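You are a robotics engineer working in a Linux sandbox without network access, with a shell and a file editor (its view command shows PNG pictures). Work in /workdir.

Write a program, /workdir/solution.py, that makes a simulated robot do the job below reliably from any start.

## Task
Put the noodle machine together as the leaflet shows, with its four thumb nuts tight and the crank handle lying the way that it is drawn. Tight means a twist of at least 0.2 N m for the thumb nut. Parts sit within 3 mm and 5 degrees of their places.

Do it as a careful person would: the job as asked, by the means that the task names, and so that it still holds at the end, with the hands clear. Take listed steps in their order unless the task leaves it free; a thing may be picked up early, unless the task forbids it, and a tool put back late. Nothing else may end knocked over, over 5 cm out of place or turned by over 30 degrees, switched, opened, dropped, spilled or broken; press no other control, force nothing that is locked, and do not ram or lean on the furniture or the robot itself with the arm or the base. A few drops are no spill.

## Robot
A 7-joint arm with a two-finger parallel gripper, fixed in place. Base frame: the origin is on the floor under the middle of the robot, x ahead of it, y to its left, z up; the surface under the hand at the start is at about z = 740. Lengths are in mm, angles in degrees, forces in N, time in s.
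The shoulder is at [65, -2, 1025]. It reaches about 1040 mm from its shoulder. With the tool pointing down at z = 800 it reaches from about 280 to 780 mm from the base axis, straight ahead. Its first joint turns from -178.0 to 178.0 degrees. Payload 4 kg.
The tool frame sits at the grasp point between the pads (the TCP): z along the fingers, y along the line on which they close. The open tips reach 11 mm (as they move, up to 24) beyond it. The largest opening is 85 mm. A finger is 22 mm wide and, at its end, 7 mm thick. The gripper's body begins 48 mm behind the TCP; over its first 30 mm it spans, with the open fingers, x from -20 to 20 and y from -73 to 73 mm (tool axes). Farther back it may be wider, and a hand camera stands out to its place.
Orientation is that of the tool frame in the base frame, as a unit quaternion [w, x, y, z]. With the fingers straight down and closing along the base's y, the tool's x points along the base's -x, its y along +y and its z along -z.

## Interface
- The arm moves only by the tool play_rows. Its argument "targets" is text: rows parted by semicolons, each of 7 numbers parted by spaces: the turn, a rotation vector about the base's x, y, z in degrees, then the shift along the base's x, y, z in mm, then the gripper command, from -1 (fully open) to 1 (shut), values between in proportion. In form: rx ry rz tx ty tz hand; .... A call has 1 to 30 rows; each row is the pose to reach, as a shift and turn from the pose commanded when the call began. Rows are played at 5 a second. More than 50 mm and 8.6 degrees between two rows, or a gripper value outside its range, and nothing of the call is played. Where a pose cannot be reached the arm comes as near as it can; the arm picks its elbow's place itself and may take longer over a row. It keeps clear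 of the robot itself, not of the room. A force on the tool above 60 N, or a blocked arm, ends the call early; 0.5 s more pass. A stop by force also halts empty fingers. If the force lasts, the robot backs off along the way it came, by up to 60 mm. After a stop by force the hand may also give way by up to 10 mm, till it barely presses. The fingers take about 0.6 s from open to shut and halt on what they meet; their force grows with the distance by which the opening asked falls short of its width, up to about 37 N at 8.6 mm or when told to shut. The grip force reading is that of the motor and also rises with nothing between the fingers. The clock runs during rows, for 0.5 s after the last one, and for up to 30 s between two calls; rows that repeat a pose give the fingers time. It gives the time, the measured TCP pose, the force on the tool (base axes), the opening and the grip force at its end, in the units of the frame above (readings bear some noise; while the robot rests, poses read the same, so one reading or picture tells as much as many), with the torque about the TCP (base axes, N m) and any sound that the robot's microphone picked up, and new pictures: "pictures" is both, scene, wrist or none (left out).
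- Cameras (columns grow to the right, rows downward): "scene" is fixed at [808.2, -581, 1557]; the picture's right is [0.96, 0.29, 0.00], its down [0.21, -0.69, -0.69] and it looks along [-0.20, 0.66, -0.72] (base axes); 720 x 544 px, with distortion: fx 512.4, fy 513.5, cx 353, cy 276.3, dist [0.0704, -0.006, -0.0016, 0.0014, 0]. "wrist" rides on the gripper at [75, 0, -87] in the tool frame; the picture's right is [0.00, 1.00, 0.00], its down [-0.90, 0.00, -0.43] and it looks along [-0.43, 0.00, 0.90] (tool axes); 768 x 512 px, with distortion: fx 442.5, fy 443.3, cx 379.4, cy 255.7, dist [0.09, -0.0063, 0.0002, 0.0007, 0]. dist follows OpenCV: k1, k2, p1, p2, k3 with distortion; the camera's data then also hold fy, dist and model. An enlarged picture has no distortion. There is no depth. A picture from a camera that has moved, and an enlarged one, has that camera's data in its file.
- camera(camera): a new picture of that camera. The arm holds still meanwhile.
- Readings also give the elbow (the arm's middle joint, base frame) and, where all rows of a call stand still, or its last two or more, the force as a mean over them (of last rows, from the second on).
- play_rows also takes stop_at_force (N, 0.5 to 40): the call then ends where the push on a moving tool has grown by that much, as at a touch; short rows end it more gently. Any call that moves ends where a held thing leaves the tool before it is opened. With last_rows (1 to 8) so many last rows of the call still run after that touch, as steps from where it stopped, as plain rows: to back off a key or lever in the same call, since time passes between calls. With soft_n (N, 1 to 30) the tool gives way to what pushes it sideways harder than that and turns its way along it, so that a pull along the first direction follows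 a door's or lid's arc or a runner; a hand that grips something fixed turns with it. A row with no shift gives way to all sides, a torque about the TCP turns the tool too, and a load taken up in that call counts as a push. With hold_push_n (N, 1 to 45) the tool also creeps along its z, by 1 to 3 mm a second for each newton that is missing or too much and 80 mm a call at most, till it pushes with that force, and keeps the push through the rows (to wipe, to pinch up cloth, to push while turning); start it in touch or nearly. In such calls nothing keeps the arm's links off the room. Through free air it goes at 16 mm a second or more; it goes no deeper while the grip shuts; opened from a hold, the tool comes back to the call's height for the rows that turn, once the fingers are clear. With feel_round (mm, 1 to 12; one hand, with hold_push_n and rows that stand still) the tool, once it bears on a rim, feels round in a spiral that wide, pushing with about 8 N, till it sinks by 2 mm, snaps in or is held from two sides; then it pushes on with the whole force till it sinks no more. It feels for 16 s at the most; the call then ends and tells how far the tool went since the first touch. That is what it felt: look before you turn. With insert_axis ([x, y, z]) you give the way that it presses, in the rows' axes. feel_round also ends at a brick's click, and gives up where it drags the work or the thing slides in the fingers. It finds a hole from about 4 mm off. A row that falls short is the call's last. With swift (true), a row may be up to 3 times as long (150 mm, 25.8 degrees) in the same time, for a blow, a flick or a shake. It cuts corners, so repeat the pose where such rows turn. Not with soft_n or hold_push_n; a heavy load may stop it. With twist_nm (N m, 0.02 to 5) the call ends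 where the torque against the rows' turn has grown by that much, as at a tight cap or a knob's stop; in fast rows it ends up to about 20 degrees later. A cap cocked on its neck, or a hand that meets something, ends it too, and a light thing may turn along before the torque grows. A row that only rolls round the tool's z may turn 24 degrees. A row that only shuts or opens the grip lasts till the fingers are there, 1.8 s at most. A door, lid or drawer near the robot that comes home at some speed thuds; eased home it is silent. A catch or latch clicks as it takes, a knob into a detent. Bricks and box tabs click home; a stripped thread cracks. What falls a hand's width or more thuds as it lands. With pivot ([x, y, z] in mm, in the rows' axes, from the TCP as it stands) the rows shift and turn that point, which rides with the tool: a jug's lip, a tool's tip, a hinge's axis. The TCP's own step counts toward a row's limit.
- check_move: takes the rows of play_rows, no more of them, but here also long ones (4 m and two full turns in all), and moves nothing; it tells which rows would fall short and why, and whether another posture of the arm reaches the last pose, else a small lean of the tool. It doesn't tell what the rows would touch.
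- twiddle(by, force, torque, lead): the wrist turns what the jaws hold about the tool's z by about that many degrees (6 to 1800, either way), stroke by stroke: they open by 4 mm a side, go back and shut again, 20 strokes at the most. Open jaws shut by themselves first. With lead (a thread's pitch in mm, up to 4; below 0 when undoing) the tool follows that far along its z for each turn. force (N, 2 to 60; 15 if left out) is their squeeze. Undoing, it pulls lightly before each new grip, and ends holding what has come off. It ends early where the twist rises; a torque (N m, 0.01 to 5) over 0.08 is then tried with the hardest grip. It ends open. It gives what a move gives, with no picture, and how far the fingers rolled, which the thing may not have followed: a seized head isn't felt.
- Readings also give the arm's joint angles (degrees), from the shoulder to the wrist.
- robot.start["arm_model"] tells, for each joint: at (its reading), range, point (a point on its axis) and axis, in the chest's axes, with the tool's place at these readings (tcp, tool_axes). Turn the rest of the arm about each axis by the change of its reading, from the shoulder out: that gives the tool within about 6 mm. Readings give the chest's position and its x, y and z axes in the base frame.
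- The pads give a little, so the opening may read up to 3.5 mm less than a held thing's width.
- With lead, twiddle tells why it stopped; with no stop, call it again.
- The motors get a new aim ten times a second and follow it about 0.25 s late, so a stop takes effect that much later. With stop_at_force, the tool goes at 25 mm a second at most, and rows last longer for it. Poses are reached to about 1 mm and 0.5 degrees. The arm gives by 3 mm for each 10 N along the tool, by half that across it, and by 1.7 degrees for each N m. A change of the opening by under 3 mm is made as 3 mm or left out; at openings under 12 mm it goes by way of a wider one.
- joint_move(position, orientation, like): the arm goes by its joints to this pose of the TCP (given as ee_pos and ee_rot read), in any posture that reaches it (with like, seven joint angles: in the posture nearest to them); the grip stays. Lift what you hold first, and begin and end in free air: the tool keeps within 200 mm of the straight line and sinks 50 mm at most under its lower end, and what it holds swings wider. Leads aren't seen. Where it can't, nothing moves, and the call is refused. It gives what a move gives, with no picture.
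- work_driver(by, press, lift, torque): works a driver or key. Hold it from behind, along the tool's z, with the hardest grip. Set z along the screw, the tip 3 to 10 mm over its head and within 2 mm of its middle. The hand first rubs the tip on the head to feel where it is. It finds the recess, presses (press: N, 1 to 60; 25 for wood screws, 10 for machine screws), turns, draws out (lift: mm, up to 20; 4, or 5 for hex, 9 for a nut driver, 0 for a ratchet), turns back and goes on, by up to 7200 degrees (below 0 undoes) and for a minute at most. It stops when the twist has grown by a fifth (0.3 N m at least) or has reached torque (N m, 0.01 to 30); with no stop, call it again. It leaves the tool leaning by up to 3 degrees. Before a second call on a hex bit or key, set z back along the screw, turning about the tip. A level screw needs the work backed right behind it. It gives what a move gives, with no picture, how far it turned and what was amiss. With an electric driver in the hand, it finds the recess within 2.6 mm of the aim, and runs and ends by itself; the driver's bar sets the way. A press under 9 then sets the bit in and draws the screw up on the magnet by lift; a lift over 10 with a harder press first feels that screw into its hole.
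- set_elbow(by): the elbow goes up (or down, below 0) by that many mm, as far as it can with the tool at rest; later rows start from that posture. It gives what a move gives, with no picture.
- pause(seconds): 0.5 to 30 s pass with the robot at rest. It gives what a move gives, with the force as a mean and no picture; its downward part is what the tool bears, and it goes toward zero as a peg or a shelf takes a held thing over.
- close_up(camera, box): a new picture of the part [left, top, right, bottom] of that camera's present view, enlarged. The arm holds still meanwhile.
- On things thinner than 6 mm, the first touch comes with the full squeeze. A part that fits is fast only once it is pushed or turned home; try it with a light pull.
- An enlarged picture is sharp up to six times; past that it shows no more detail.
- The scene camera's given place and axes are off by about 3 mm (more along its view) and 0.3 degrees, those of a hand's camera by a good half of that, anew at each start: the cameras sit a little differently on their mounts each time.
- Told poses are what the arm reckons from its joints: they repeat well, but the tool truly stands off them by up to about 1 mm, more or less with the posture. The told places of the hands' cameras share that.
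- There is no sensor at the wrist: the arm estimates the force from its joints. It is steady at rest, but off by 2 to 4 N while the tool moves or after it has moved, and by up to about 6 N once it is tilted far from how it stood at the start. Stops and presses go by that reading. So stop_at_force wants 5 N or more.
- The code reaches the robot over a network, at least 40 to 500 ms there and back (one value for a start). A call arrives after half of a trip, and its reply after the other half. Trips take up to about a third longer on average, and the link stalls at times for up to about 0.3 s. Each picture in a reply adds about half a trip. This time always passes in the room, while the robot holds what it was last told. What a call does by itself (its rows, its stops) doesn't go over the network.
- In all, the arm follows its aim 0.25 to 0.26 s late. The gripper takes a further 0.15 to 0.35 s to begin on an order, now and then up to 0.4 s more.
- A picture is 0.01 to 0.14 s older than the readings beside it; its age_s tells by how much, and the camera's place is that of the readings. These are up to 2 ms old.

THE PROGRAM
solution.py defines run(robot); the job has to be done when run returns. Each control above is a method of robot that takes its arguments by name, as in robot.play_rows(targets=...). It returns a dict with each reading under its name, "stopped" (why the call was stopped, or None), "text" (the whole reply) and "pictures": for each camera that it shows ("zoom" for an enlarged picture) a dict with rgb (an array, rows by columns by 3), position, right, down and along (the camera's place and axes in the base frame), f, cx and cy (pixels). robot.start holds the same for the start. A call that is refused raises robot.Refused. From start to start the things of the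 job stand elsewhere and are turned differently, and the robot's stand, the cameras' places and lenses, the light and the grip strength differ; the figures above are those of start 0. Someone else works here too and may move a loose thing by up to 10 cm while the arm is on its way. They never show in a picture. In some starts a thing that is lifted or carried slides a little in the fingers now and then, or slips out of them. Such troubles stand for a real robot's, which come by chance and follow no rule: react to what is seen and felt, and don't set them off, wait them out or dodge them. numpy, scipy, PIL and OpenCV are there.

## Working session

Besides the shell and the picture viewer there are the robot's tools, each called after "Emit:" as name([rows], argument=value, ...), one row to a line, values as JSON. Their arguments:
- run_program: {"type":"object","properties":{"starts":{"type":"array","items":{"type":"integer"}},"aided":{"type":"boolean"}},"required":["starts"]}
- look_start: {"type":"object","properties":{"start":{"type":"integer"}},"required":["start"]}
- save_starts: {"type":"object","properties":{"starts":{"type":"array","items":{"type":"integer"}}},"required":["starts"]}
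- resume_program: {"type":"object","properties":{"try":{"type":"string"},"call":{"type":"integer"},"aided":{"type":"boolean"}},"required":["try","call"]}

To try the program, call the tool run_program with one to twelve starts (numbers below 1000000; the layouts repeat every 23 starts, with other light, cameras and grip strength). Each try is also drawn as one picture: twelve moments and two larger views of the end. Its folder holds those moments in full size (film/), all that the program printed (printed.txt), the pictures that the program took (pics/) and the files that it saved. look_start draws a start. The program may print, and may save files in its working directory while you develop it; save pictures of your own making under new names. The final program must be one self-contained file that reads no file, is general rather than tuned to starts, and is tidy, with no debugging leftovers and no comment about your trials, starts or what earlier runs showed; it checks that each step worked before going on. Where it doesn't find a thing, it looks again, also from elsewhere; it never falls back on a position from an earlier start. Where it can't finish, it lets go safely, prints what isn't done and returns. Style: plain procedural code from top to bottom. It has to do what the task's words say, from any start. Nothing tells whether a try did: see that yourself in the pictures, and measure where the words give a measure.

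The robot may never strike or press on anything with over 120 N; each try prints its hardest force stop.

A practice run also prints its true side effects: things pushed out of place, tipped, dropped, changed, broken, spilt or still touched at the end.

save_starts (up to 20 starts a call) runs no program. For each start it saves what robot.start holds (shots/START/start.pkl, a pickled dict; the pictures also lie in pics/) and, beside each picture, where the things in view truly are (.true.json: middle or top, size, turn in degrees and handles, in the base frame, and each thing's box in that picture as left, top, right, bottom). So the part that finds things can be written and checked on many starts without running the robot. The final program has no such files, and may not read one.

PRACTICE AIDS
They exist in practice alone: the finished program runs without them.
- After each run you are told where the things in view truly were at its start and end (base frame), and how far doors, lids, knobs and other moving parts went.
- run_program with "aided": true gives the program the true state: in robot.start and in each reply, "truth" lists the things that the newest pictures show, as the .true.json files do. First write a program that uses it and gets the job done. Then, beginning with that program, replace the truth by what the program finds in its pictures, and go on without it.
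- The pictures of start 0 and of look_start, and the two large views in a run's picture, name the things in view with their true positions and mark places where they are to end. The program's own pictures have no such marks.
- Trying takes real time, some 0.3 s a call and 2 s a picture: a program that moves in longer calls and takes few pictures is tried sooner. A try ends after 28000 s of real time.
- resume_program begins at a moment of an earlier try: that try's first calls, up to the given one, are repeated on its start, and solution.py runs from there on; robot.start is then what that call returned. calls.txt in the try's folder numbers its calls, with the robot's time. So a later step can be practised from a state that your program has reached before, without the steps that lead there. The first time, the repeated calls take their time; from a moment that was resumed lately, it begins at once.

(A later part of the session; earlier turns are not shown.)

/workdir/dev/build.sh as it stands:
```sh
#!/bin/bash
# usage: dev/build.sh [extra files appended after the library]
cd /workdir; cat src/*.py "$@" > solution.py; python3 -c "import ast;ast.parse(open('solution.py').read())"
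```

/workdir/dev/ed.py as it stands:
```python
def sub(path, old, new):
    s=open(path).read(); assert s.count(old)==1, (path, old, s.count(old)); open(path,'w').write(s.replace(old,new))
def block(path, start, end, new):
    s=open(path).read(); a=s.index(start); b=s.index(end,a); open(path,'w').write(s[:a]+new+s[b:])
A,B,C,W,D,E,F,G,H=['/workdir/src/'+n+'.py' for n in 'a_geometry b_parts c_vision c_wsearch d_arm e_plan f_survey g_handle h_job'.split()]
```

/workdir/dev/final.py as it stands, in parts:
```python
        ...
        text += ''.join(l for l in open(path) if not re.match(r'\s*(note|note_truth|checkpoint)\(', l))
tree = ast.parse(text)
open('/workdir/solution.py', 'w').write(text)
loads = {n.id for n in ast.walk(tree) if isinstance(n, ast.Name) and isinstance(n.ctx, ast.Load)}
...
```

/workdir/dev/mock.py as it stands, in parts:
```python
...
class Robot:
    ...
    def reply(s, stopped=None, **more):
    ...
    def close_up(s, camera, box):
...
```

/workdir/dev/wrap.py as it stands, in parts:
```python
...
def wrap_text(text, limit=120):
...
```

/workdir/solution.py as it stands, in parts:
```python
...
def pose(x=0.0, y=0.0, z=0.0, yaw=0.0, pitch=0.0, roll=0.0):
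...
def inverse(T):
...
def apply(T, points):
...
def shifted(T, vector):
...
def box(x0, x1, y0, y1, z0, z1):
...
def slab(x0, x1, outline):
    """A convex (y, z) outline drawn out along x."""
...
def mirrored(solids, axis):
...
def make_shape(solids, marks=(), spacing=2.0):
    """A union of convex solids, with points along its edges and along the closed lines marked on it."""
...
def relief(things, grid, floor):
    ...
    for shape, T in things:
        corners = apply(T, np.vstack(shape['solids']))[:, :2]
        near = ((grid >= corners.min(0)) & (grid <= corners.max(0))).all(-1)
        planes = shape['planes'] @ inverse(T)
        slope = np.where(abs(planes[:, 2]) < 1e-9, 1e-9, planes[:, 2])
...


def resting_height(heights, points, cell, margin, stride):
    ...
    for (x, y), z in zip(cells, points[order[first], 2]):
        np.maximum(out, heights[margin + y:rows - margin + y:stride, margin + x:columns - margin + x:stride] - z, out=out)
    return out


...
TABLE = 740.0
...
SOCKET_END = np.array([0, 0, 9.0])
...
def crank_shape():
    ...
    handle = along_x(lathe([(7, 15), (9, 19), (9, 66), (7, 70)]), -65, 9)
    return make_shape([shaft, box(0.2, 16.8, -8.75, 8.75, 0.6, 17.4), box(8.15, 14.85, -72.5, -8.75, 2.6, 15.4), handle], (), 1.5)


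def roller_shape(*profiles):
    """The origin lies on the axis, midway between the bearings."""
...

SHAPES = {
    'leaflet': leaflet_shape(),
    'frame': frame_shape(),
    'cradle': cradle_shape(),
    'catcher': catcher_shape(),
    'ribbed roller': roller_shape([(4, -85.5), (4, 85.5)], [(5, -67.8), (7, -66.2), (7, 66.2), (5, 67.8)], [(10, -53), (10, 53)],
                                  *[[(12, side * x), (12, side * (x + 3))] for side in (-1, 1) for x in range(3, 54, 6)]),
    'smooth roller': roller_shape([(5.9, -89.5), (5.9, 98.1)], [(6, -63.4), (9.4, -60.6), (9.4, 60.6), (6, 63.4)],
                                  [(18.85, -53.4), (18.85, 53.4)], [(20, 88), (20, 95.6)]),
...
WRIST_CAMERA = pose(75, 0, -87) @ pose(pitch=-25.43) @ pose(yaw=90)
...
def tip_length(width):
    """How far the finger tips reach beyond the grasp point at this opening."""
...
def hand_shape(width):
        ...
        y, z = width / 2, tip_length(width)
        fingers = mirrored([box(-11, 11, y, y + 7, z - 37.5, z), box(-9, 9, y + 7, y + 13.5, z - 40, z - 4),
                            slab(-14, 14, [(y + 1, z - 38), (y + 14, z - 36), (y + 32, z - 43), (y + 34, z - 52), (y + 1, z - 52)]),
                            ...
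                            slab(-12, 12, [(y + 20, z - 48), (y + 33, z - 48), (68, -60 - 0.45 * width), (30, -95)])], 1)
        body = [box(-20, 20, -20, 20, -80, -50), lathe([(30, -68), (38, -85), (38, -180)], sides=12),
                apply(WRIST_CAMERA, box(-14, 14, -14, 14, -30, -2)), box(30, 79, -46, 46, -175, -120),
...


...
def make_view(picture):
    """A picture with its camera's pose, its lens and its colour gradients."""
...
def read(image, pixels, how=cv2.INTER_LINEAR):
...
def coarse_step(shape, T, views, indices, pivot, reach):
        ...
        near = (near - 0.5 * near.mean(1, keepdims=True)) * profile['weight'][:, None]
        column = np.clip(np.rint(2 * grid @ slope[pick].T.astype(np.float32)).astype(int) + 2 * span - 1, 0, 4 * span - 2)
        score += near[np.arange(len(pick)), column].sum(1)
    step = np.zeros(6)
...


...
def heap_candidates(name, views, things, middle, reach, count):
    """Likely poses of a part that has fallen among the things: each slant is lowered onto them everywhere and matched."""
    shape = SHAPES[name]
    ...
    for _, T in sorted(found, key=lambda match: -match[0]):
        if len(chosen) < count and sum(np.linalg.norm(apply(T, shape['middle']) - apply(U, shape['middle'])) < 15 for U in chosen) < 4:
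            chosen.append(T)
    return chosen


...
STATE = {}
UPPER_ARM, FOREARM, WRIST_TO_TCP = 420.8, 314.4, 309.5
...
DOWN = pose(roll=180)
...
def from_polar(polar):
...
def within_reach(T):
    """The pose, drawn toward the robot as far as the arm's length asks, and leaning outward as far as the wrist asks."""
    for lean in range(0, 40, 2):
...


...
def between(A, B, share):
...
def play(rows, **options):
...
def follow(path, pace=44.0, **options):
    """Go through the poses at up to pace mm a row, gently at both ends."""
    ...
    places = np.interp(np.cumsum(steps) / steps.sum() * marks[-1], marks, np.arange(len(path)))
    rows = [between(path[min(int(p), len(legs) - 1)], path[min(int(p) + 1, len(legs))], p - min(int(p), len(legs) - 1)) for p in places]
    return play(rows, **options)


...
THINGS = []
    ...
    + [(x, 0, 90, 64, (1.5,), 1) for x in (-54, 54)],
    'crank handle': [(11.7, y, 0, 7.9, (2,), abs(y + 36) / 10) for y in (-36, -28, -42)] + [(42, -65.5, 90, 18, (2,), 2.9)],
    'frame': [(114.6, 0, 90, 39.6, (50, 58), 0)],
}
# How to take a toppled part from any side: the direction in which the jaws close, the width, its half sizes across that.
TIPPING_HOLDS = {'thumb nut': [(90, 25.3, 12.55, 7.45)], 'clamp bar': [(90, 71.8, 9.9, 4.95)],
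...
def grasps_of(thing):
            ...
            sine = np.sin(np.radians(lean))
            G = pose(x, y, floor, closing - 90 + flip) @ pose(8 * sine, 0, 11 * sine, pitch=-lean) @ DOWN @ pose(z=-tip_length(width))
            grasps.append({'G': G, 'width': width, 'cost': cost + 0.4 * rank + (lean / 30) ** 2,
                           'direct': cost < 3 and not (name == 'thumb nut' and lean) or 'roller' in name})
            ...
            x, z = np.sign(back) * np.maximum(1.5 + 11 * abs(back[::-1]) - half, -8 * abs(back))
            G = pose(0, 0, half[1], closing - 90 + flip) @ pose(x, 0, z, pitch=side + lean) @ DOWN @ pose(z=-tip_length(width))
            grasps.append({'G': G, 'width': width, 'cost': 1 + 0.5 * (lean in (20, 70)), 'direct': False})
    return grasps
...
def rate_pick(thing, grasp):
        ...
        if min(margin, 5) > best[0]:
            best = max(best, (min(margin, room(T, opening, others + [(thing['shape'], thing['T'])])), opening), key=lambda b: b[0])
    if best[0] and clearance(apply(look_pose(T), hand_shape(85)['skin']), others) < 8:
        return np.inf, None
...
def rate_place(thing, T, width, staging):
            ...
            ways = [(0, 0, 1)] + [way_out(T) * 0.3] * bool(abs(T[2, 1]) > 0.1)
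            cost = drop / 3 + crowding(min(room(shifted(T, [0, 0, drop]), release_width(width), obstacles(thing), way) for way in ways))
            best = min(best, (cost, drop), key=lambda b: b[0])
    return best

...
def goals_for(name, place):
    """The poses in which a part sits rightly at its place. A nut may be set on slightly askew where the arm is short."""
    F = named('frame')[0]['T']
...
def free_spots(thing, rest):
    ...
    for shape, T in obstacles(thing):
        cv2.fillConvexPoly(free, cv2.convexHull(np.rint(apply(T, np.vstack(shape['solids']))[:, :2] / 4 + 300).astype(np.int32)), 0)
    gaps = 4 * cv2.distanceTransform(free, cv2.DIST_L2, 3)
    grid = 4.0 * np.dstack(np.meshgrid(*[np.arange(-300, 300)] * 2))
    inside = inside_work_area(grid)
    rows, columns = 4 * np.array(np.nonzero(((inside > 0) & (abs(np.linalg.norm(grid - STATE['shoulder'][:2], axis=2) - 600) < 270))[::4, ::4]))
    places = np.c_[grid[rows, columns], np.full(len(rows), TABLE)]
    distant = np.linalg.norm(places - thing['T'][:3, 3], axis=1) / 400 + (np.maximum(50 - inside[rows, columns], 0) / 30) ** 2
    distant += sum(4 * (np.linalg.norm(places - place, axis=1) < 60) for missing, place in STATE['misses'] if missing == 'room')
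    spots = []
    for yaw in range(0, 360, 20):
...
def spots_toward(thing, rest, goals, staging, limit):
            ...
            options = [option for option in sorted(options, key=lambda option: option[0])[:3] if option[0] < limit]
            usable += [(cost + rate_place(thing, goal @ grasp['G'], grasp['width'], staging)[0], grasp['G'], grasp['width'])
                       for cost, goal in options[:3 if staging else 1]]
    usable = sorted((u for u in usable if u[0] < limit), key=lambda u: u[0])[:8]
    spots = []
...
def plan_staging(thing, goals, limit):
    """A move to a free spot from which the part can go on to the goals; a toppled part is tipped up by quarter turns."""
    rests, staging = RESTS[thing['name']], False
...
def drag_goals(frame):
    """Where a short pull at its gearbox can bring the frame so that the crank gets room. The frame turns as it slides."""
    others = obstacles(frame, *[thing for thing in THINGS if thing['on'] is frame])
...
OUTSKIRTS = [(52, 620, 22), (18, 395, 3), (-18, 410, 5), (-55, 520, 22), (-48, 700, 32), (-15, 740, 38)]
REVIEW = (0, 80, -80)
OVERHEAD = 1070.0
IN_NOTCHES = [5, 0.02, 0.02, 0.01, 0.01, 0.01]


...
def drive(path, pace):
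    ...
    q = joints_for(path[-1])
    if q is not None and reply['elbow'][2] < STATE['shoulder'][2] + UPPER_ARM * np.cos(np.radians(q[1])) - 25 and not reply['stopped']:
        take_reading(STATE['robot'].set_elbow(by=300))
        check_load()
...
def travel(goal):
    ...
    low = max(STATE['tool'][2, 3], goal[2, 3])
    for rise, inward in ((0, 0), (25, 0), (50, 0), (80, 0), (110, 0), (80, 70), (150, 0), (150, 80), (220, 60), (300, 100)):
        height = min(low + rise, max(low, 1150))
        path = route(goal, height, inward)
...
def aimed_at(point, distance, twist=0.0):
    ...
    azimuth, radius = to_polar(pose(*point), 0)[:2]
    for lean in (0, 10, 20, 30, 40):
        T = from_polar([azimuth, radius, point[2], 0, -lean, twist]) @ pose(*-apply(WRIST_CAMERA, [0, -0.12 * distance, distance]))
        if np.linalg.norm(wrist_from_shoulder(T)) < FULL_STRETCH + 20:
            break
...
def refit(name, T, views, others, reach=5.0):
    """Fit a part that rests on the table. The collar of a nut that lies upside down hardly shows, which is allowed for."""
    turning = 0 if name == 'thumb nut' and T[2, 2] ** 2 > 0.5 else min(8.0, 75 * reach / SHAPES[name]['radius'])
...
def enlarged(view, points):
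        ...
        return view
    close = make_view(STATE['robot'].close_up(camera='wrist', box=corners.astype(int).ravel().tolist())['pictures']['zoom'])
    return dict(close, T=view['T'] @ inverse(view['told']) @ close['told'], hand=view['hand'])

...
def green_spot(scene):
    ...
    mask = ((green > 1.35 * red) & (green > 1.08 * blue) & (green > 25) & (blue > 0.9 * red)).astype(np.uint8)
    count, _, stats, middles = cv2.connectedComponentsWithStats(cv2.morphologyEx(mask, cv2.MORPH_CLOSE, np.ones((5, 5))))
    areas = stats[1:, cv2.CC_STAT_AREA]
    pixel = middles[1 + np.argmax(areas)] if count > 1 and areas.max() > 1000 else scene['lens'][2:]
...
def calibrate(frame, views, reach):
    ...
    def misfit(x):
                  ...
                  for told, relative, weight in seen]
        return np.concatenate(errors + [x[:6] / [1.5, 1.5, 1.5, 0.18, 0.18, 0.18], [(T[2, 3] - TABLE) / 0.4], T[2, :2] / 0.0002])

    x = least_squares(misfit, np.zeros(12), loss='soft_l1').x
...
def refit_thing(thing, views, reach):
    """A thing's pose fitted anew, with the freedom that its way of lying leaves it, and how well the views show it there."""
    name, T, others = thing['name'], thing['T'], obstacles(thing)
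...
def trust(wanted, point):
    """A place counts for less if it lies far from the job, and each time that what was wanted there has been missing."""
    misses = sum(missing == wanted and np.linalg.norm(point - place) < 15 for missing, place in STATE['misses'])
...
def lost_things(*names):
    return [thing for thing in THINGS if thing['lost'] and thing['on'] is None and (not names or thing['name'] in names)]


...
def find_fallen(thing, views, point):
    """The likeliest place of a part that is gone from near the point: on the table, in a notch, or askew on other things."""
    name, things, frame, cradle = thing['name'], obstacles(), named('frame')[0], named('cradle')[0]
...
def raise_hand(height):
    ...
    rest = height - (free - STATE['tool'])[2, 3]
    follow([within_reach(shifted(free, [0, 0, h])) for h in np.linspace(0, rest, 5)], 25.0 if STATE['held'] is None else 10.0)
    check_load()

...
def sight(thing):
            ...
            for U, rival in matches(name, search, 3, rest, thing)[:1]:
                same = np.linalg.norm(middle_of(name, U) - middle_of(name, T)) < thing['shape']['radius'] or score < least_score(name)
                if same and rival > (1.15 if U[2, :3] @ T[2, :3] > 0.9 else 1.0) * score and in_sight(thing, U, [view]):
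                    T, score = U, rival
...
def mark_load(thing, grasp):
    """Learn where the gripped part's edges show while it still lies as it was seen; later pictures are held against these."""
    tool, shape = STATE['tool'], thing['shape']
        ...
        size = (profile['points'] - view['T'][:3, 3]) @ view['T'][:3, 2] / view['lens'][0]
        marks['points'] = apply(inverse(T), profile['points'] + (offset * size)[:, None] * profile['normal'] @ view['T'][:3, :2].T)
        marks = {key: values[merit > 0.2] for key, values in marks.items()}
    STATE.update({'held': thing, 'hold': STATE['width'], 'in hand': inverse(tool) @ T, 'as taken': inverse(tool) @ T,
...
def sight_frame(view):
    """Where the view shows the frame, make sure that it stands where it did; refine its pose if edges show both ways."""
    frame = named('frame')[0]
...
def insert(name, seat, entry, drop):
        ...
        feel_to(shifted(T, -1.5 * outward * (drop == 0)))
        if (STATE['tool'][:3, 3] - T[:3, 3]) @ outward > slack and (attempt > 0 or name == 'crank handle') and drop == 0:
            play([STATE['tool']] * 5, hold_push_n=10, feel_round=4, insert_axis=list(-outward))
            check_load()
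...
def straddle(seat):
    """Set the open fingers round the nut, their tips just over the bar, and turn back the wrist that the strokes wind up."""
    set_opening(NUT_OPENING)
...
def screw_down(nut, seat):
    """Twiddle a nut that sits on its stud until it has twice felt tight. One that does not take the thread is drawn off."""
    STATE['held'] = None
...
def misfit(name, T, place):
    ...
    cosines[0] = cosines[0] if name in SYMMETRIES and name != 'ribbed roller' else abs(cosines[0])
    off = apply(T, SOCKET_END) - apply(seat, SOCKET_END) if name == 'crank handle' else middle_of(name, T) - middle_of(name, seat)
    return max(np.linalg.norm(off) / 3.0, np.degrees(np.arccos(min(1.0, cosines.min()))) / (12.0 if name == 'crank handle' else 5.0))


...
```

```bash
cd /workdir; cat > /tmp/e3.py <<'EOF'
exec(open('/workdir/dev/ed.py').read())
sub(A, "        np.maximum(out, heights[margin + y:rows - margin + y:stride, margin + x:columns - margin + x:stride] - z, out=out)\n",
       "        under = heights[margin + y:rows - margin + y:stride, margin + x:columns - margin + x:stride]\n        np.maximum(out, under - z, out=out)\n")
sub(B, "    return make_shape([shaft, box(0.2, 16.8, -8.75, 8.75, 0.6, 17.4), box(8.15, 14.85, -72.5, -8.75, 2.6, 15.4), handle], (), 1.5)\n",
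       "    hub, arm = box(0.2, 16.8, -8.75, 8.75, 0.6, 17.4), box(8.15, 14.85, -72.5, -8.75, 2.6, 15.4)\n    return make_shape([shaft, hub, arm, handle], (), 1.5)\n")
sub(B, """    'ribbed roller': roller_shape([(4, -85.5), (4, 85.5)], [(5, -67.8), (7, -66.2), (7, 66.2), (5, 67.8)], [(10, -53), (10, 53)],
                                  *[[(12, side * x), (12, side * (x + 3))] for side in (-1, 1) for x in range(3, 54, 6)]),
""", """    'ribbed roller': roller_shape([(4, -85.5), (4, 85.5)], [(5, -67.8), (7, -66.2), (7, 66.2), (5, 67.8)],
                                  [(10, -53), (10, 53)], *RIBS),
""")
sub(B, "SHAPES = {\n", "RIBS = [[(12, side * x), (12, side * (x + 3))] for side in (-1, 1) for x in range(3, 54, 6)]\nSHAPES = {\n")
block(B, "        fingers = mirrored([box(-11, 11", "        body = [", """        pad = [box(-11, 11, y, y + 7, z - 37.5, z), box(-9, 9, y + 7, y + 13.5, z - 40, z - 4)]
        knuckle = [(y + 1, z - 38), (y + 14, z - 36), (y + 32, z - 43), (y + 34, z - 52), (y + 1, z - 52)]
        inner = [(y, z - 43), (y + 13, z - 40), (20, -90), (7, -82)]
        outer = [(y + 20, z - 48), (y + 33, z - 48), (68, -60 - 0.45 * width), (30, -95)]
        fingers = mirrored(pad + [slab(-14, 14, knuckle), slab(-20, 20, inner), slab(-12, 12, outer)], 1)
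""")
sub(C, "        column = np.clip(np.rint(2 * grid @ slope[pick].T.astype(np.float32)).astype(int) + 2 * span - 1, 0, 4 * span - 2)\n",
       "        moved = np.rint(2 * grid @ slope[pick].T.astype(np.float32)).astype(int)\n        column = np.clip(moved + 2 * span - 1, 0, 4 * span - 2)\n")
sub(W, "        if len(chosen) < count and sum(np.linalg.norm(apply(T, shape['middle']) - apply(U, shape['middle'])) < 15 for U in chosen) < 4:\n",
       "        alike = sum(np.linalg.norm(apply(T, shape['middle']) - apply(U, shape['middle'])) < 15 for U in chosen)\n        if len(chosen) < count and alike < 4:\n")
sub(W, "Likely poses of a part that has fallen among the things: each slant is lowered onto them everywhere and matched.", "Likely poses of a part that has fallen among the things: each slant is lowered onto them and matched.")
sub(D, "    rows = [between(path[min(int(p), len(legs) - 1)], path[min(int(p) + 1, len(legs))], p - min(int(p), len(legs) - 1)) for p in places]\n    return play(rows, **options)\n",
       "    starts = np.minimum(places.astype(int), len(legs) - 1)\n    return play([between(path[k], path[k + 1], place - k) for k, place in zip(starts, places)], **options)\n")
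sub(D, "The pose, drawn toward the robot as far as the arm's length asks, and leaning outward as far as the wrist asks.", "The pose, drawn in as far as the arm's length asks, and leaning outward as far as the wrist asks.")
sub(E, "    'crank handle': [(11.7, y, 0, 7.9, (2,), abs(y + 36) / 10) for y in (-36, -28, -42)] + [(42, -65.5, 90, 18, (2,), 2.9)],\n",
       "    'crank handle': [(11.7, y, 0, 7.9, (2,), abs(y + 36) / 10) for y in (-36, -28, -42)]\n    + [(42, -65.5, 90, 18, (2,), 2.9)],\n")
sub(E, "# How to take a toppled part from any side: the direction in which the jaws close, the width, its half sizes across that.", "# How to take a toppled part from any side: the direction in which the jaws close, the width, its half sizes across.")
sub(E, "            G = pose(x, y, floor, closing - 90 + flip) @ pose(8 * sine, 0, 11 * sine, pitch=-lean) @ DOWN @ pose(z=-tip_length(width))\n",
       "            tips = pose(x, y, floor, closing - 90 + flip) @ pose(8 * sine, 0, 11 * sine, pitch=-lean) @ DOWN\n            G = tips @ pose(z=-tip_length(width))\n")
sub(E, "            G = pose(0, 0, half[1], closing - 90 + flip) @ pose(x, 0, z, pitch=side + lean) @ DOWN @ pose(z=-tip_length(width))\n",
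       "            tips = pose(0, 0, half[1], closing - 90 + flip) @ pose(x, 0, z, pitch=side + lean) @ DOWN\n            G = tips @ pose(z=-tip_length(width))\n")
sub(E, "            best = max(best, (min(margin, room(T, opening, others + [(thing['shape'], thing['T'])])), opening), key=lambda b: b[0])\n",
       "            gap = room(T, opening, others + [(thing['shape'], thing['T'])])\n            best = max(best, (min(margin, gap), opening), key=lambda b: b[0])\n")
sub(E, "            cost = drop / 3 + crowding(min(room(shifted(T, [0, 0, drop]), release_width(width), obstacles(thing), way) for way in ways))\n            best = min(best, (cost, drop), key=lambda b: b[0])\n",
       "            gap = min(room(shifted(T, [0, 0, drop]), release_width(width), obstacles(thing), way) for way in ways)\n            best = min(best, (drop / 3 + crowding(gap), drop), key=lambda b: b[0])\n")
sub(E, "The poses in which a part sits rightly at its place. A nut may be set on slightly askew where the arm is short.", "The poses in which a part sits rightly at its place. A nut may be set on a bit askew where the arm is short.")
sub(E, "        cv2.fillConvexPoly(free, cv2.convexHull(np.rint(apply(T, np.vstack(shape['solids']))[:, :2] / 4 + 300).astype(np.int32)), 0)\n",
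       "        corners = apply(T, np.vstack(shape['solids']))[:, :2]\n        cv2.fillConvexPoly(free, cv2.convexHull(np.rint(corners / 4 + 300).astype(np.int32)), 0)\n")
sub(E, "    rows, columns = 4 * np.array(np.nonzero(((inside > 0) & (abs(np.linalg.norm(grid - STATE['shoulder'][:2], axis=2) - 600) < 270))[::4, ::4]))\n",
       "    handy = (inside > 0) & (abs(np.linalg.norm(grid - STATE['shoulder'][:2], axis=2) - 600) < 270)\n    rows, columns = 4 * np.array(np.nonzero(handy[::4, ::4]))\n")
sub(E, "    distant = np.linalg.norm(places - thing['T'][:3, 3], axis=1) / 400 + (np.maximum(50 - inside[rows, columns], 0) / 30) ** 2\n",
       "    distant = np.linalg.norm(places - thing['T'][:3, 3], axis=1) / 400\n    distant += (np.maximum(50 - inside[rows, columns], 0) / 30) ** 2\n")
sub(E, """            usable += [(cost + rate_place(thing, goal @ grasp['G'], grasp['width'], staging)[0], grasp['G'], grasp['width'])
                       for cost, goal in options[:3 if staging else 1]]
""", """            for cost, goal in options[:3 if staging else 1]:
                cost += rate_place(thing, goal @ grasp['G'], grasp['width'], staging)[0]
                usable.append((cost, grasp['G'], grasp['width']))
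""")
sub(E, "A move to a free spot from which the part can go on to the goals; a toppled part is tipped up by quarter turns.", "A move to a free spot from which the part can go on to the goals; a toppled one is tipped up in stages.")
sub(E, "Where a short pull at its gearbox can bring the frame so that the crank gets room. The frame turns as it slides.", "Where a short pull at its gearbox can bring the frame so that the crank gets room. It turns as it slides.")
sub(F, "    if q is not None and reply['elbow'][2] < STATE['shoulder'][2] + UPPER_ARM * np.cos(np.radians(q[1])) - 25 and not reply['stopped']:\n",
       "    sunk = q is not None and reply['elbow'][2] < STATE['shoulder'][2] + UPPER_ARM * np.cos(np.radians(q[1])) - 25\n    if sunk and not reply['stopped']:\n")
sub(F, "    for rise, inward in ((0, 0), (25, 0), (50, 0), (80, 0), (110, 0), (80, 70), (150, 0), (150, 80), (220, 60), (300, 100)):\n", "    for rise, inward in DETOURS:\n")
sub(F, "REVIEW = (0, 80, -80)\n", "REVIEW = (0, 80, -80)\n# Ways for the empty hand: how far it rises, and how far it draws in toward the robot.\nDETOURS = [(0, 0), (25, 0), (50, 0), (80, 0), (110, 0), (80, 70), (150, 0), (150, 80), (220, 60), (300, 100)]\n")
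sub(F, "    for lean in (0, 10, 20, 30, 40):\n        T = from_polar([azimuth, radius, point[2], 0, -lean, twist]) @ pose(*-apply(WRIST_CAMERA, [0, -0.12 * distance, distance]))\n",
       "    aim = apply(WRIST_CAMERA, [0, -0.12 * distance, distance])\n    for lean in (0, 10, 20, 30, 40):\n        T = from_polar([azimuth, radius, point[2], 0, -lean, twist]) @ pose(*-aim)\n")
sub(F, "    close = make_view(STATE['robot'].close_up(camera='wrist', box=corners.astype(int).ravel().tolist())['pictures']['zoom'])\n",
       "    reply = STATE['robot'].close_up(camera='wrist', box=corners.astype(int).ravel().tolist())\n    close = make_view(reply['pictures']['zoom'])\n")
sub(F, "    count, _, stats, middles = cv2.connectedComponentsWithStats(cv2.morphologyEx(mask, cv2.MORPH_CLOSE, np.ones((5, 5))))\n",
       "    mask = cv2.morphologyEx(mask, cv2.MORPH_CLOSE, np.ones((5, 5)))\n    count, _, stats, middles = cv2.connectedComponentsWithStats(mask)\n")
sub(F, "        return np.concatenate(errors + [x[:6] / [1.5, 1.5, 1.5, 0.18, 0.18, 0.18], [(T[2, 3] - TABLE) / 0.4], T[2, :2] / 0.0002])\n",
       "        priors = [x[:6] / [1.5, 1.5, 1.5, 0.18, 0.18, 0.18], [(T[2, 3] - TABLE) / 0.4], T[2, :2] / 0.0002]\n        return np.concatenate(errors + priors)\n")
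sub(F, "    return [thing for thing in THINGS if thing['lost'] and thing['on'] is None and (not names or thing['name'] in names)]\n",
       "    return [t for t in THINGS if t['lost'] and t['on'] is None and (not names or t['name'] in names)]\n")
sub(F, "Fit a part that rests on the table. The collar of a nut that lies upside down hardly shows, which is allowed for.", "Fit a part that rests on the table, allowing for the collar of an upturned nut, which hardly shows.")
sub(F, "A thing's pose fitted anew, with the freedom that its way of lying leaves it, and how well the views show it there.", "A thing's pose fitted anew, as freely as its way of lying allows, and how well the views show it there.")
sub(F, "A place counts for less if it lies far from the job, and each time that what was wanted there has been missing.", "A place counts for less if it lies far from the job, and each time that what was wanted there was missing.")
sub(F, "The likeliest place of a part that is gone from near the point: on the table, in a notch, or askew on other things.", "The likeliest place of a part that is gone from near the point: on the table, in a notch, or on other things.")
sub(G, "    follow([within_reach(shifted(free, [0, 0, h])) for h in np.linspace(0, rest, 5)], 25.0 if STATE['held'] is None else 10.0)\n",
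       "    pace = 25.0 if STATE['held'] is None else 10.0\n    follow([within_reach(shifted(free, [0, 0, h])) for h in np.linspace(0, rest, 5)], pace)\n")
sub(G, "                same = np.linalg.norm(middle_of(name, U) - middle_of(name, T)) < thing['shape']['radius'] or score < least_score(name)\n",
       "                apart = np.linalg.norm(middle_of(name, U) - middle_of(name, T))\n                same = apart < thing['shape']['radius'] or score < least_score(name)\n")
sub(G, "Learn where the gripped part's edges show while it still lies as it was seen; later pictures are held against these.", "Learn where the gripped part's edges show while it still lies as it was seen, to hold later pictures against.")
sub(G, "        marks['points'] = apply(inverse(T), profile['points'] + (offset * size)[:, None] * profile['normal'] @ view['T'][:3, :2].T)\n",
       "        seen = profile['points'] + (offset * size)[:, None] * profile['normal'] @ view['T'][:3, :2].T\n        marks['points'] = apply(inverse(T), seen)\n")
sub(G, "Where the view shows the frame, make sure that it stands where it did; refine its pose if edges show both ways.", "Where the view shows the frame, make sure that it still stands there; refine its pose if edges show both ways.")
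sub(G, "        if (STATE['tool'][:3, 3] - T[:3, 3]) @ outward > slack and (attempt > 0 or name == 'crank handle') and drop == 0:\n",
       "        caught = (STATE['tool'][:3, 3] - T[:3, 3]) @ outward > slack\n        if caught and (attempt > 0 or name == 'crank handle') and drop == 0:\n")
sub(G, "Set the open fingers round the nut, their tips just over the bar, and turn back the wrist that the strokes wind up.", "Set the open fingers round the nut, their tips just over the bar, and turn back the wound-up wrist.")
sub(G, "Twiddle a nut that sits on its stud until it has twice felt tight. One that does not take the thread is drawn off.", "Twiddle a nut on its stud until it has twice felt tight. One that does not take the thread is drawn off.")
sub(G, """    off = apply(T, SOCKET_END) - apply(seat, SOCKET_END) if name == 'crank handle' else middle_of(name, T) - middle_of(name, seat)
    return max(np.linalg.norm(off) / 3.0, np.degrees(np.arccos(min(1.0, cosines.min()))) / (12.0 if name == 'crank handle' else 5.0))
""", """    # The crank sags by the play of its square shaft, and a wrong setting is a quarter turn off.
    point, angle = (SOCKET_END, 12.0) if name == 'crank handle' else (SHAPES[name]['middle'], 5.0)
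    off = np.linalg.norm(apply(T, point) - apply(seat, point))
    return max(off / 3.0, np.degrees(np.arccos(min(1.0, cosines.min()))) / angle)
""")
EOF
python3 /tmp/e3.py; python3 - <<'EOF'
s=open('/workdir/dev/final.py').read()
s=s.replace("tree = ast.parse(text)\n","import sys; sys.path.insert(0, '/workdir/dev')\nfrom wrap import wrap_text\ntext = wrap_text(text)\ntree = ast.parse(text)\n")
open('/workdir/dev/final.py','w').write(s)
EOF
python3 dev/final.py; awk 'length>120' solution.py; grep -n '#' solution.py | grep -v -- '-----'; export OMP_NUM_THREADS=1 OPENBLAS_NUM_THREADS=1; (timeout 560 python3 dev/mock.py 21 0 drop:5:90:0 2>&1 | grep -v contact | tail -8) & (timeout 560 python3 dev/mock.py 10 0 drop:14:180:0 2>&1 | grep -v contact | tail -8); wait
```

```text
undefined set()
2074 lines; longest 120 ; over 130: 0 ; over 120: 0
236:# The leaflet's steps: each part with its place in the frame's axes.
859:# Where to take each part: x, y, the direction in which the jaws close, the width, heights for the finger tips, a cost.
876:# How to take a toppled part from any side: the direction in which the jaws close, the width, its half sizes across.
1248:# Where to look from: degrees beside the frame, radius and lean of the hand.
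1252:# Ways for the empty hand: how far it rises, and how far it draws in toward the robot.
1841:# Twists for a thumb nut in N m: one that even a weak grip passes on, and one that is tried after it.
1925:    # The crank sags by the play of its square shaft, and a wrong setting is a quarter turn off.
   mock: ['drop', '14', '180', '0']
thumb nut: the thumb nut slipped out of the fingers
The noodle machine is put together.
mock 10 placed 18 of 18 177s
bearing block: the arm was stopped on its way
bearing block: the arm was stopped on its way
bearing block: the arm was stopped on its way
bearing block: the arm was stopped on its way
bearing block: the arm was stopped on its way
bearing block: the arm was stopped on its way
Not done: bearing block, smooth roller, clamp bar, clamp bar, thumb nut, thumb nut, thumb nut, thumb nut, finger guard, feed chute, crank handle
mock 21 placed 7 of 18 178s
```

```bash
cd /workdir; export OMP_NUM_THREADS=1 OPENBLAS_NUM_THREADS=1; dev/build.sh; cat dev/mock.py; (timeout 560 python3 dev/mock.py 21 0 drop:5:90:0 2>&1 | head -30)
```

```text
# crude offline stand-in for the robot: only to exercise the program's branches
# usage: python3 dev/mock.py LAYOUT [first_step] [event ...]   events: move:N:dx:dy:dyaw (at Nth approach), drop:N:rest, slide:N:dz:pitch, frame:N:dx:dy
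import sys, os, pickle, runpy, time, glob, numpy as np, cv2
exec(open('/workdir/dev/tools.py').read())
layout, first, events = int(sys.argv[1]), int(sys.argv[2]), [e.split(':') for e in sys.argv[3:]]
os.makedirs('/tmp/mock%d' % layout, exist_ok=True); os.chdir('/tmp/mock%d' % layout); open('log.txt', 'w')
P = {}; exec(compile(open('/workdir/solution.py').read(), 'solution.py', 'exec'), P)
globals().update({k: P[k] for k in 'pose inverse apply nudge shifted SHAPES hand_shape clearance skin_of WRIST_CAMERA joints_for ConvexHull Rotation turn heading tip_length step_of STEPS box'.split()})
rng = np.random.default_rng(layout)
W = [{'name': n, 'T': T.copy()} for n, T in pickle.load(open('/workdir/dev/worlds.pkl', 'rb'))[layout]]
F = [t for t in W if t['name'] == 'frame'][0]
while sum(t['name'] == 'thumb nut' for t in W) < 4:
    T = pose(*F['T'][:3, 3], -45) @ pose(rng.uniform(-300, 420), rng.uniform(-260, 0))
    if clearance(apply(T, skin_of(SHAPES['thumb nut'])), [(SHAPES[t['name']], t['T']) for t in W], 40) >= 25 and 340 < np.hypot(T[0, 3] - 60, T[1, 3]) < 760: W.append({'name': 'thumb nut', 'T': T})
FACES = {}
def faces(key, shape):
    if key not in FACES:
        FACES[key] = []
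        for s in shape['solids']:
            h = ConvexHull(s); FACES[key].append((s[h.simplices], h.equations[:, :3]))
    return FACES[key]
COL = {'frame': (40, 110, 80), 'bearing block': (170, 130, 40), 'finger guard': (190, 50, 40), 'catcher': (235, 235, 230), 'clamp bar': (50, 50, 55), 'cradle': (190, 150, 90), 'leaflet': (230, 225, 210), 'hand': (30, 30, 30)}
class Refused(Exception): pass
class Robot:
    Refused = Refused
    def __init__(s):
        s.tool, s.width, s.held, s.t, s.picks, s.turns, s.near = pose(248, 387, 1051, 180) @ pose(roll=180), 85.0, None, 0.0, 0, 0, 0
        s.start = s.reply(); s.start['pictures'] = {'scene': loadpic(glob.glob('/workdir/shots/%d/pics/*scene.png' % layout)[0])}
    def reply(s, stopped=None, **more):
        x, y, z, w = Rotation.from_matrix(s.tool[:3, :3]).as_quat(); q = joints_for(s.tool) if 'shoulder' in P['STATE'] else None
        s.t += 1
        return dict({'time': s.t, 'ee_pos': list(s.tool[:3, 3]), 'ee_rot': [w, x, y, z], 'grip_width': s.width, 'gripper_force': 0, 'force': [0, 0, 0], 'wrist_torque': [0, 0, 0], 'stopped': stopped, 'text': '',
                     'joint angles': list(q) if q is not None else [0] * 7, 'elbow': [0, 0, 1500], 'chest position': [0, 0, 1025.0]}, **more)
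    def others(s): return [(SHAPES[t['name']], t['T']) for t in W if t is not s.held]
    def release(s, rest=None):
        t, s.held = s.held, None; sh = SHAPES[t['name']]
        for n, p in STEPS:
            d = (inverse(F['T'] @ pose(*p)) @ t['T'])[:3, 3]
            if n == t['name'] and np.hypot(*d[:2]) < 3 and -3 < d[2] < 17 and rest is None:
                t['T'][:3, 3] = (F['T'] @ pose(*p))[:3, 3]; t['in'] = True; return
        if rest is not None: t['T'] = pose(*t['T'][:2, 3] + rng.uniform(-20, 20, 2), 800, heading(t['T']) + 20, *rest)
        t['T'][2, 3] -= apply(t['T'], np.vstack(sh['solids']))[:, 2].min() - 740
    def play_rows(s, targets, stop_at_force=None, **o):
        rows = np.array([r.split() for r in targets.split(';')], float); base = s.tool.copy(); assert len(rows) <= 30
        d = np.diff(np.vstack([np.zeros(7), rows]), axis=0)
        if np.linalg.norm(d[:, 3:6], axis=1).max() > 50.01 or np.linalg.norm(d[:, :3], axis=1).max() > 12: raise Refused('row too long')
        for r in rows:
            T = shifted(base, r[3:6]); T[:3, :3] = turn(r[:3]) @ base[:3, :3]
            moving = np.linalg.norm(T[:3, 3] - s.tool[:3, 3]) > 0.5
            if moving and T[2, 3] < 1000:
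                pts = apply(T, hand_shape(s.width)['skin'])
                if s.held and not s.held['name'] in ('thumb nut', 'clamp bar', 'finger guard', 'feed chute', 'crank handle'): pts = np.vstack([pts, apply(T @ s.inhand, skin_of(SHAPES[s.held['name']]))])
                hit = [t['name'] for t in W if t is not s.held and clearance(pts, [(SHAPES[t['name']], t['T'])], 1) < -2.6]
                if hit or pts[:, 2].min() < 737:
                    print('   mock: contact', hit, 'guarded' if stop_at_force else 'UNGUARDED', np.round(T[:3, 3])); return s.reply('force')
            s.tool = T
            if s.held:
                s.held['T'] = T @ s.inhand
                for e in events:
                    if e[0] in ('drop', 'slide', 'frame') and int(e[1]) == s.picks and T[2, 3] > s.z0 + 9 and np.linalg.norm(T[:2, 3] - s.xy0) > (0 if e[0] == "slide" else 25):
                        print('   mock:', e); e[1] = -1
                        if e[0] == 'drop': s.release([float(v) for v in e[2:4]]); s.width = 0.0; return s.reply('the held thing left the tool')
                        if e[0] == 'slide': s.inhand = pose(0, 0, float(e[2]), pitch=float(e[3])) @ s.inhand
                        if e[0] == 'frame':
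                            for t in W:
                                if t is F or t.get('in'): t['T'] = shifted(t['T'], [float(e[2]), float(e[3]), 0])
            want = (1 - r[6]) * 42.5
            if want > s.width + 1:
                s.width = want
                if s.held: s.release()
            elif want < s.width - 1 and not s.held:
                while s.width > want and not s.held:
                    s.width = max(want, s.width - 0.5); z = tip_length(s.width)
                    pads = [apply(T, [(x, k * s.width / 2, z - h) for x in np.arange(-11, 12, 2.) for h in np.arange(0, 36, 2.)]) for k in (-1, 1)]
                    for t in W:
                        if np.linalg.norm(t['T'][:3, 3] - T[:3, 3]) < 200 and all(clearance(p, [(SHAPES[t['name']], t['T'])], 2) < 0.3 for p in pads) or \
                           np.linalg.norm(t['T'][:3, 3] - T[:3, 3]) < 200 and sum(clearance(p, [(SHAPES[t['name']], t['T'])], 4) for p in pads) < 0.2:
                            s.held, s.inhand, s.z0, s.xy0 = t, inverse(T) @ t["T"], T[2, 3], T[:2, 3]; s.picks += 1; t['in'] = False
        return s.reply()
    def twiddle(s, **o):
        s.turns += 1
        if s.held: s.release()
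        s.width = 38.0
        return s.reply('the twist at the wrist rose to the torque asked for' if s.turns % 4 in (3, 0) else None, **{'fingers rolled': 750.0})
    def set_elbow(s, **o): return s.reply()
    def pause(s, **o): return s.reply()
    def close_up(s, camera, box):
        p = s.camera(camera)['pictures']['wrist']; l, t, r, b = box; k = 768 / (r - l)
        p.update(rgb=cv2.resize(p['rgb'][t:b, l:r], None, fx=k, fy=k, interpolation=cv2.INTER_CUBIC), f=p['f'] * k, cx=(p['cx'] - l + .5) * k - .5, cy=(p['cy'] - t + .5) * k - .5)
        return s.reply(pictures={'zoom': p})
    def camera(s, camera):
        if camera == 'scene': return s.reply(pictures=s.start['pictures'])
        if not s.held and s.tool[2, 3] < 880 and s.width > 80:
            s.near += 1
            for e in events:
                if e[0] == 'move' and int(e[1]) == s.near:
                    t = min((t for t in W if not t.get('in') and t is not F), key=lambda t: np.linalg.norm(apply(t['T'], SHAPES[t['name']]['middle']) - (s.tool @ pose(z=85))[:3, 3]))
                    group = [u for u in W if u['name'] == 'cradle' or 'roller' in u['name'] and not u.get('in')] if t['name'] == 'cradle' or 'roller' in t['name'] else [t]
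                    M = pose(*t['T'][:3, 3] + [float(e[2]), float(e[3]), 0], float(e[4])) @ pose(*-t['T'][:3, 3])
                    for u in group: u['T'] = M @ u['T']
                    print('   mock: moved', t['name'])
        C = s.tool @ WRIST_CAMERA; k = 2; im = np.full((512 * k, 768 * k, 3), (150, 152, 160), np.uint8); polys = []
        for key, shape, T in [(t['name'], SHAPES[t['name']], t['T']) for t in W] + [(('hand', round(s.width)), hand_shape(s.width), s.tool)]:
            M = inverse(C) @ T
            for tri, n in faces(key, shape):
                p = tri @ M[:3, :3].T + M[:3, 3]; shade = 0.7 + 0.3 * (n @ T[:3, :3].T) @ [0.5, 0.3, 0.8]
                ok = (((n @ M[:3, :3].T) * p[:, 0]).sum(1) < 0) & (p[..., 2].min(1) > 5)
                order = apply(T, tri.reshape(-1, 3))[:, 2].min() * 1000 + apply(T, tri.reshape(-1, 3))[:, 2].max() * 300 - np.linalg.norm(p.mean((0, 1))) * 30
                polys += [(order, ((q[:, :2] / q[:, 2:] * 442.5 + [379.4, 255.7] + 0.5) * k - 0.5) * 16, np.array(COL.get(key if isinstance(key, str) else 'hand', (105, 100, 100))) * g) for q, g in zip(p[ok], shade[ok])]
        for _, q, c in sorted(polys, key=lambda p: p[0]):
            if abs(q).max() < 1e6: cv2.fillConvexPoly(im, q.astype(np.int32), c.tolist(), cv2.LINE_8, 4)
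        im = np.clip(cv2.resize(im, (768, 512), interpolation=cv2.INTER_AREA) + rng.normal(0, 1.5, (512, 768, 3)), 0, 255).astype(np.uint8)
        cv2.imwrite('%03d.png' % s.t, im[..., ::-1])
        return s.reply(pictures={'wrist': {'rgb': im, 'position': C[:3, 3], 'right': C[:3, 0], 'down': C[:3, 1], 'along': C[:3, 2], 'f': 442.5, 'cx': 379.4, 'cy': 255.7}})
if first: P['STEPS'][:] = P['STEPS'][:first] + P['STEPS'][-1:] if first > 0 else P['STEPS'][first:]
t0 = time.time(); P['run'](Robot())
print('mock', layout, 'placed', sum(bool(t.get('in')) for t in W), 'of', len(STEPS), '%.0fs' % (time.time() - t0))
   mock: ['drop', '5', '90', '0']
bearing block: the bearing block slipped out of the fingers
   mock: contact ['thumb nut'] UNGUARDED [482. 152. 773.]
bearing block: the arm was stopped on its way
   mock: contact ['thumb nut'] UNGUARDED [482. 152. 773.]
bearing block: the arm was stopped on its way
   mock: contact ['thumb nut'] UNGUARDED [482. 152. 773.]
bearing block: the arm was stopped on its way
   mock: contact ['thumb nut'] UNGUARDED [482. 152. 773.]
bearing block: the arm was stopped on its way
   mock: contact ['thumb nut'] UNGUARDED [482. 152. 773.]
bearing block: the arm was stopped on its way
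   mock: contact ['thumb nut'] UNGUARDED [482. 152. 773.]
bearing block: the arm was stopped on its way
   mock: contact ['thumb nut'] UNGUARDED [482. 152. 773.]
bearing block: the arm was stopped on its way
   mock: contact ['thumb nut'] UNGUARDED [482. 152. 773.]
bearing block: the arm was stopped on its way
   mock: contact ['thumb nut'] UNGUARDED [482. 152. 773.]
bearing block: the arm was stopped on its way
   mock: contact ['thumb nut'] UNGUARDED [482. 152. 773.]
bearing block: the arm was stopped on its way
   mock: contact ['thumb nut'] UNGUARDED [482. 152. 772.]
bearing block: the arm was stopped on its way
   mock: contact ['thumb nut'] UNGUARDED [482. 152. 773.]
bearing block: the arm was stopped on its way
   mock: contact ['thumb nut'] UNGUARDED [482. 152. 773.]
bearing block: the arm was stopped on its way
   mock: contact ['thumb nut'] UNGUARDED [482. 152. 773.]
bearing block: the arm was stopped on its way
```

```bash
cd /workdir; grep -n -m1 SLIPPED /tmp/mock21/log.txt; grep -v '  look ' /tmp/mock21/log.txt | grep -E 'find thumb|closely|STEP|TROUBLE|SLIP|fallen|review|low route|drive' | cut -c1-230 | head -60
```

```text
115:  SLIPPED 0.0 21.6075 [475. 125. 806.] t=122.0 False
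  find thumb nut [(578, 85, 0, 0.68), (735, 9, 0, 0.68), (473, 190, 0, 0.65), (604, -50, 0, 0.64)]
  closely thumb nut [578.  85. 747.] 1.0 [0.47 0.51]
  closely thumb nut [735.   9. 747.] 1.0 [0.49 0.5 ]
  closely thumb nut [473. 190. 747.] 1.0 [0.47 0.54]
  closely thumb nut [604. -50. 747.] 1.0 [0.47 0.5 ]
  review frame [-1.3  2.6 -0.1  0.  -0.   0. ] 0.24
  review cradle [ 0.   0.1  0.1  0.   0.  -0. ] 0.67
  review bearing block [-0.  0.  0. -0. -0.  0.] 0.49
  review thumb nut [ 0.   0.   0.  -0.   0.  -0.1] 0.61
STEP catcher (0, -79.5, 14) staging False cost 0.6 drop 0 opening 24 width 4.8 lean 24 [870. -42. 740.] [0. 0. 1.] -> [0. 0. 1.] t=66
  low route: 21 steps, rise 0, heights [59, 68, 77, 77, 79, 108, 165]
STEP ribbed roller (0, -83, 48) staging False cost 0.0 drop 0 opening 44 width 24.4 lean 0 [412. 411. 762.] [-0.  0.  1.] -> [0. 0. 1.] t=83
  low route: 20 steps, rise 0, heights [126, 126, 126, 126, 126, 126, 126]
STEP ribbed roller (0, -57, 48) staging False cost 4.3 drop 10 opening 44 width 24.4 lean 0 [450. 452. 762.] [-0.  0.  1.] -> [ 0.  -0.5  0.9] t=98
  low route: 15 steps, rise 0, heights [171, 171, 171, 171, 171]
STEP bearing block (-75, 0, 32) staging False cost 1.2 drop 0 opening 41 width 21.6 lean 0 [451. 135. 740.] [-0. -0.  1.] -> [0. 0. 1.] t=113
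  low route: 14 steps, rise 0, heights [66, 66, 80, 148, 198]
  drive the held thing left the tool [175.2  51.4] [ 17.  36.   0. 108.  -0.  37.   4.]
  SLIPPED 0.0 21.6075 [475. 125. 806.] t=122.0 False
TROUBLE Trouble('the bearing block slipped out of the fingers') t=122 
  review frame [-0.2  0.1  0.  -0.   0.   0. ] 0.63
  review cradle [ 0.  -0.1  0.   0.   0.  -0. ] 0.71
  fallen bearing block [(0.67, 476, 159, 751, 0.0, 'table'), (0.45, 476, 160, 751, 0.0, 'table'), (0.29, 716, 23, 759, -1.0, 'table'), (0.23, 716, 23, 759, 1.0, 'table')]
  review bearing block [-0.1  0.  -0.   0.  -0.   0.1] 0.58
  review thumb nut [-0.1  0.1 -0.  -0.  -0.   0.1] 0.6
  review thumb nut [-0.1  0.   0.  -0.   0.  -0.1] 0.65
  review smooth roller [ 0.  0.  0.  0. -0.  0.] 0.54
STEP bearing block (-75, 0, 32) staging False cost 1.2 drop 0 opening 41 width 21.6 lean 0 [527. 155. 740.] [-0.  0.  1.] -> [0. 0. 1.] t=129
  low route: 12 steps, rise 0, heights [88, 88, 124, 199]
STEP bearing block (75, 0, 32) staging False cost 6.2 drop 15 opening 41 width 21.6 lean 0 [701.  76. 740.] [-0.  0.  1.] -> [0. 0. 1.] t=144
  low route: 19 steps, rise 0, heights [66, 66, 91, 126, 126, 198, 199]
STEP smooth roller (0, 0, 58) staging False cost 0.0 drop 0 opening 57 width 37.7 lean 0 [320. 313. 764.] [-0. -0.  1.] -> [0. 0. 1.] t=159
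  low route: 19 steps, rise 0, heights [174, 174, 174, 174, 174, 174, 174]
STEP bearing block (-75, 0, 71) staging False cost 0.0 drop 0 opening 41 width 21.6 lean 0 [673. -38. 740.] [0. 0. 1.] -> [0. 0. 1.] t=174
  low route: 20 steps, rise 0, heights [52, 52, 52, 52, 60, 135, 185]
STEP bearing block (75, 0, 71) staging True cost 3.1 drop 0 opening 54 width 34.0 lean 37 [489. 145. 751.] [-1.  0.  0.] -> [-1.  0.  0.] t=189
  low route: 20 steps, rise 0, heights [54, 54, 52, 51, 53, 51, 45]
  drive force [ 36.9 169.7] [  1.  56.   0.  86. -30.  67. -31.]
TROUBLE Trouble('the arm was stopped on its way') t=198 
  low route: 11 steps, rise 0, heights [54, 41, 55, 55]
  drive force [201.6  70.3] [  1.  56.   0.  86. -30.  67. -31.]
TROUBLE Trouble('the arm was stopped on its way') t=199 
  low route: 15 steps, rise 0, heights [54, 42, 55, 55, 42]
  drive force [228.9  90.3] [  1.  56.   0.  86. -30.  67. -31.]
TROUBLE Trouble('the arm was stopped on its way') t=200 
  low route: 26 steps, rise 0, heights [54, 52, 53, 54, 47, 41, 41, 41, 41]
  drive force [352.4 131.9] [  1.  56.   0.  86. -30.  67. -31.]
TROUBLE Trouble('the arm was stopped on its way') t=201 
  low route: 25 steps, rise 0, heights [54, 50, 54, 54, 52, 54, 53, 53, 42]
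  drive force [372.5 170.3] [  1.  56.   0.  86. -30.  67. -31.]
TROUBLE Trouble('the arm was stopped on its way') t=202 
  low route: 27 steps, rise 0, heights [54, 46, 54, 54, 53, 53, 55, 52, 45]
  drive force [442.3 119.8] [  1.  56.   0.  86. -30.  67. -31.]
TROUBLE Trouble('the arm was stopped on its way') t=203 
  low route: 11 steps, rise 0, heights [54, 39, 52, 59]
  drive force [176.6  30.3] [  1.  56.   0.  86. -30.  67. -31.]
TROUBLE Trouble('the arm was stopped on its way') t=204 
  low route: 20 steps, rise 0, heights [54, 52, 53, 60, 53, 48, 44]
  drive force [296.3 131.9] [  1.  56.   0.  86. -30.  67. -31.]
TROUBLE Trouble('the arm was stopped on its way') t=205 
```

```bash
cd /workdir; export OMP_NUM_THREADS=1 OPENBLAS_NUM_THREADS=1; python3 dev/final.py; (timeout 560 python3 dev/mock.py 21 0 drop:6:90:0 2>&1 | grep -v ' guarded' | tail -8) & (timeout 560 python3 dev/mock.py 16 0 drop:2:0:0 move:9:60:40:30 2>&1 | grep -v ' guarded' | tail -8); wait
```

```text
undefined set()
2074 lines; longest 120 ; over 130: 0 ; over 120: 0
catcher: there is no room to put the catcher down
catcher: there is no room to put the catcher down
catcher: there is no room to put the catcher down
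catcher: there is no room to put the catcher down
catcher: there is no room to put the catcher down
catcher: there is no room to put the catcher down
Not done: catcher, ribbed roller, ribbed roller, bearing block, bearing block, smooth roller, bearing block, bearing block, smooth roller, clamp bar, clamp bar, thumb nut, thumb nut, thumb nut, thumb nut, finger guard, feed chute, crank handle
mock 16 placed 0 of 18 79s
bearing block: the arm was stopped on its way
   mock: contact ['thumb nut'] UNGUARDED [485. 152. 771.]
bearing block: the arm was stopped on its way
   mock: contact ['thumb nut'] UNGUARDED [485. 152. 770.]
bearing block: the arm was stopped on its way
   mock: contact ['thumb nut'] UNGUARDED [485. 152. 771.]
Not done: bearing block, smooth roller, clamp bar, clamp bar, thumb nut, thumb nut, thumb nut, thumb nut, finger guard, feed chute, crank handle
mock 21 placed 7 of 18 203s
```

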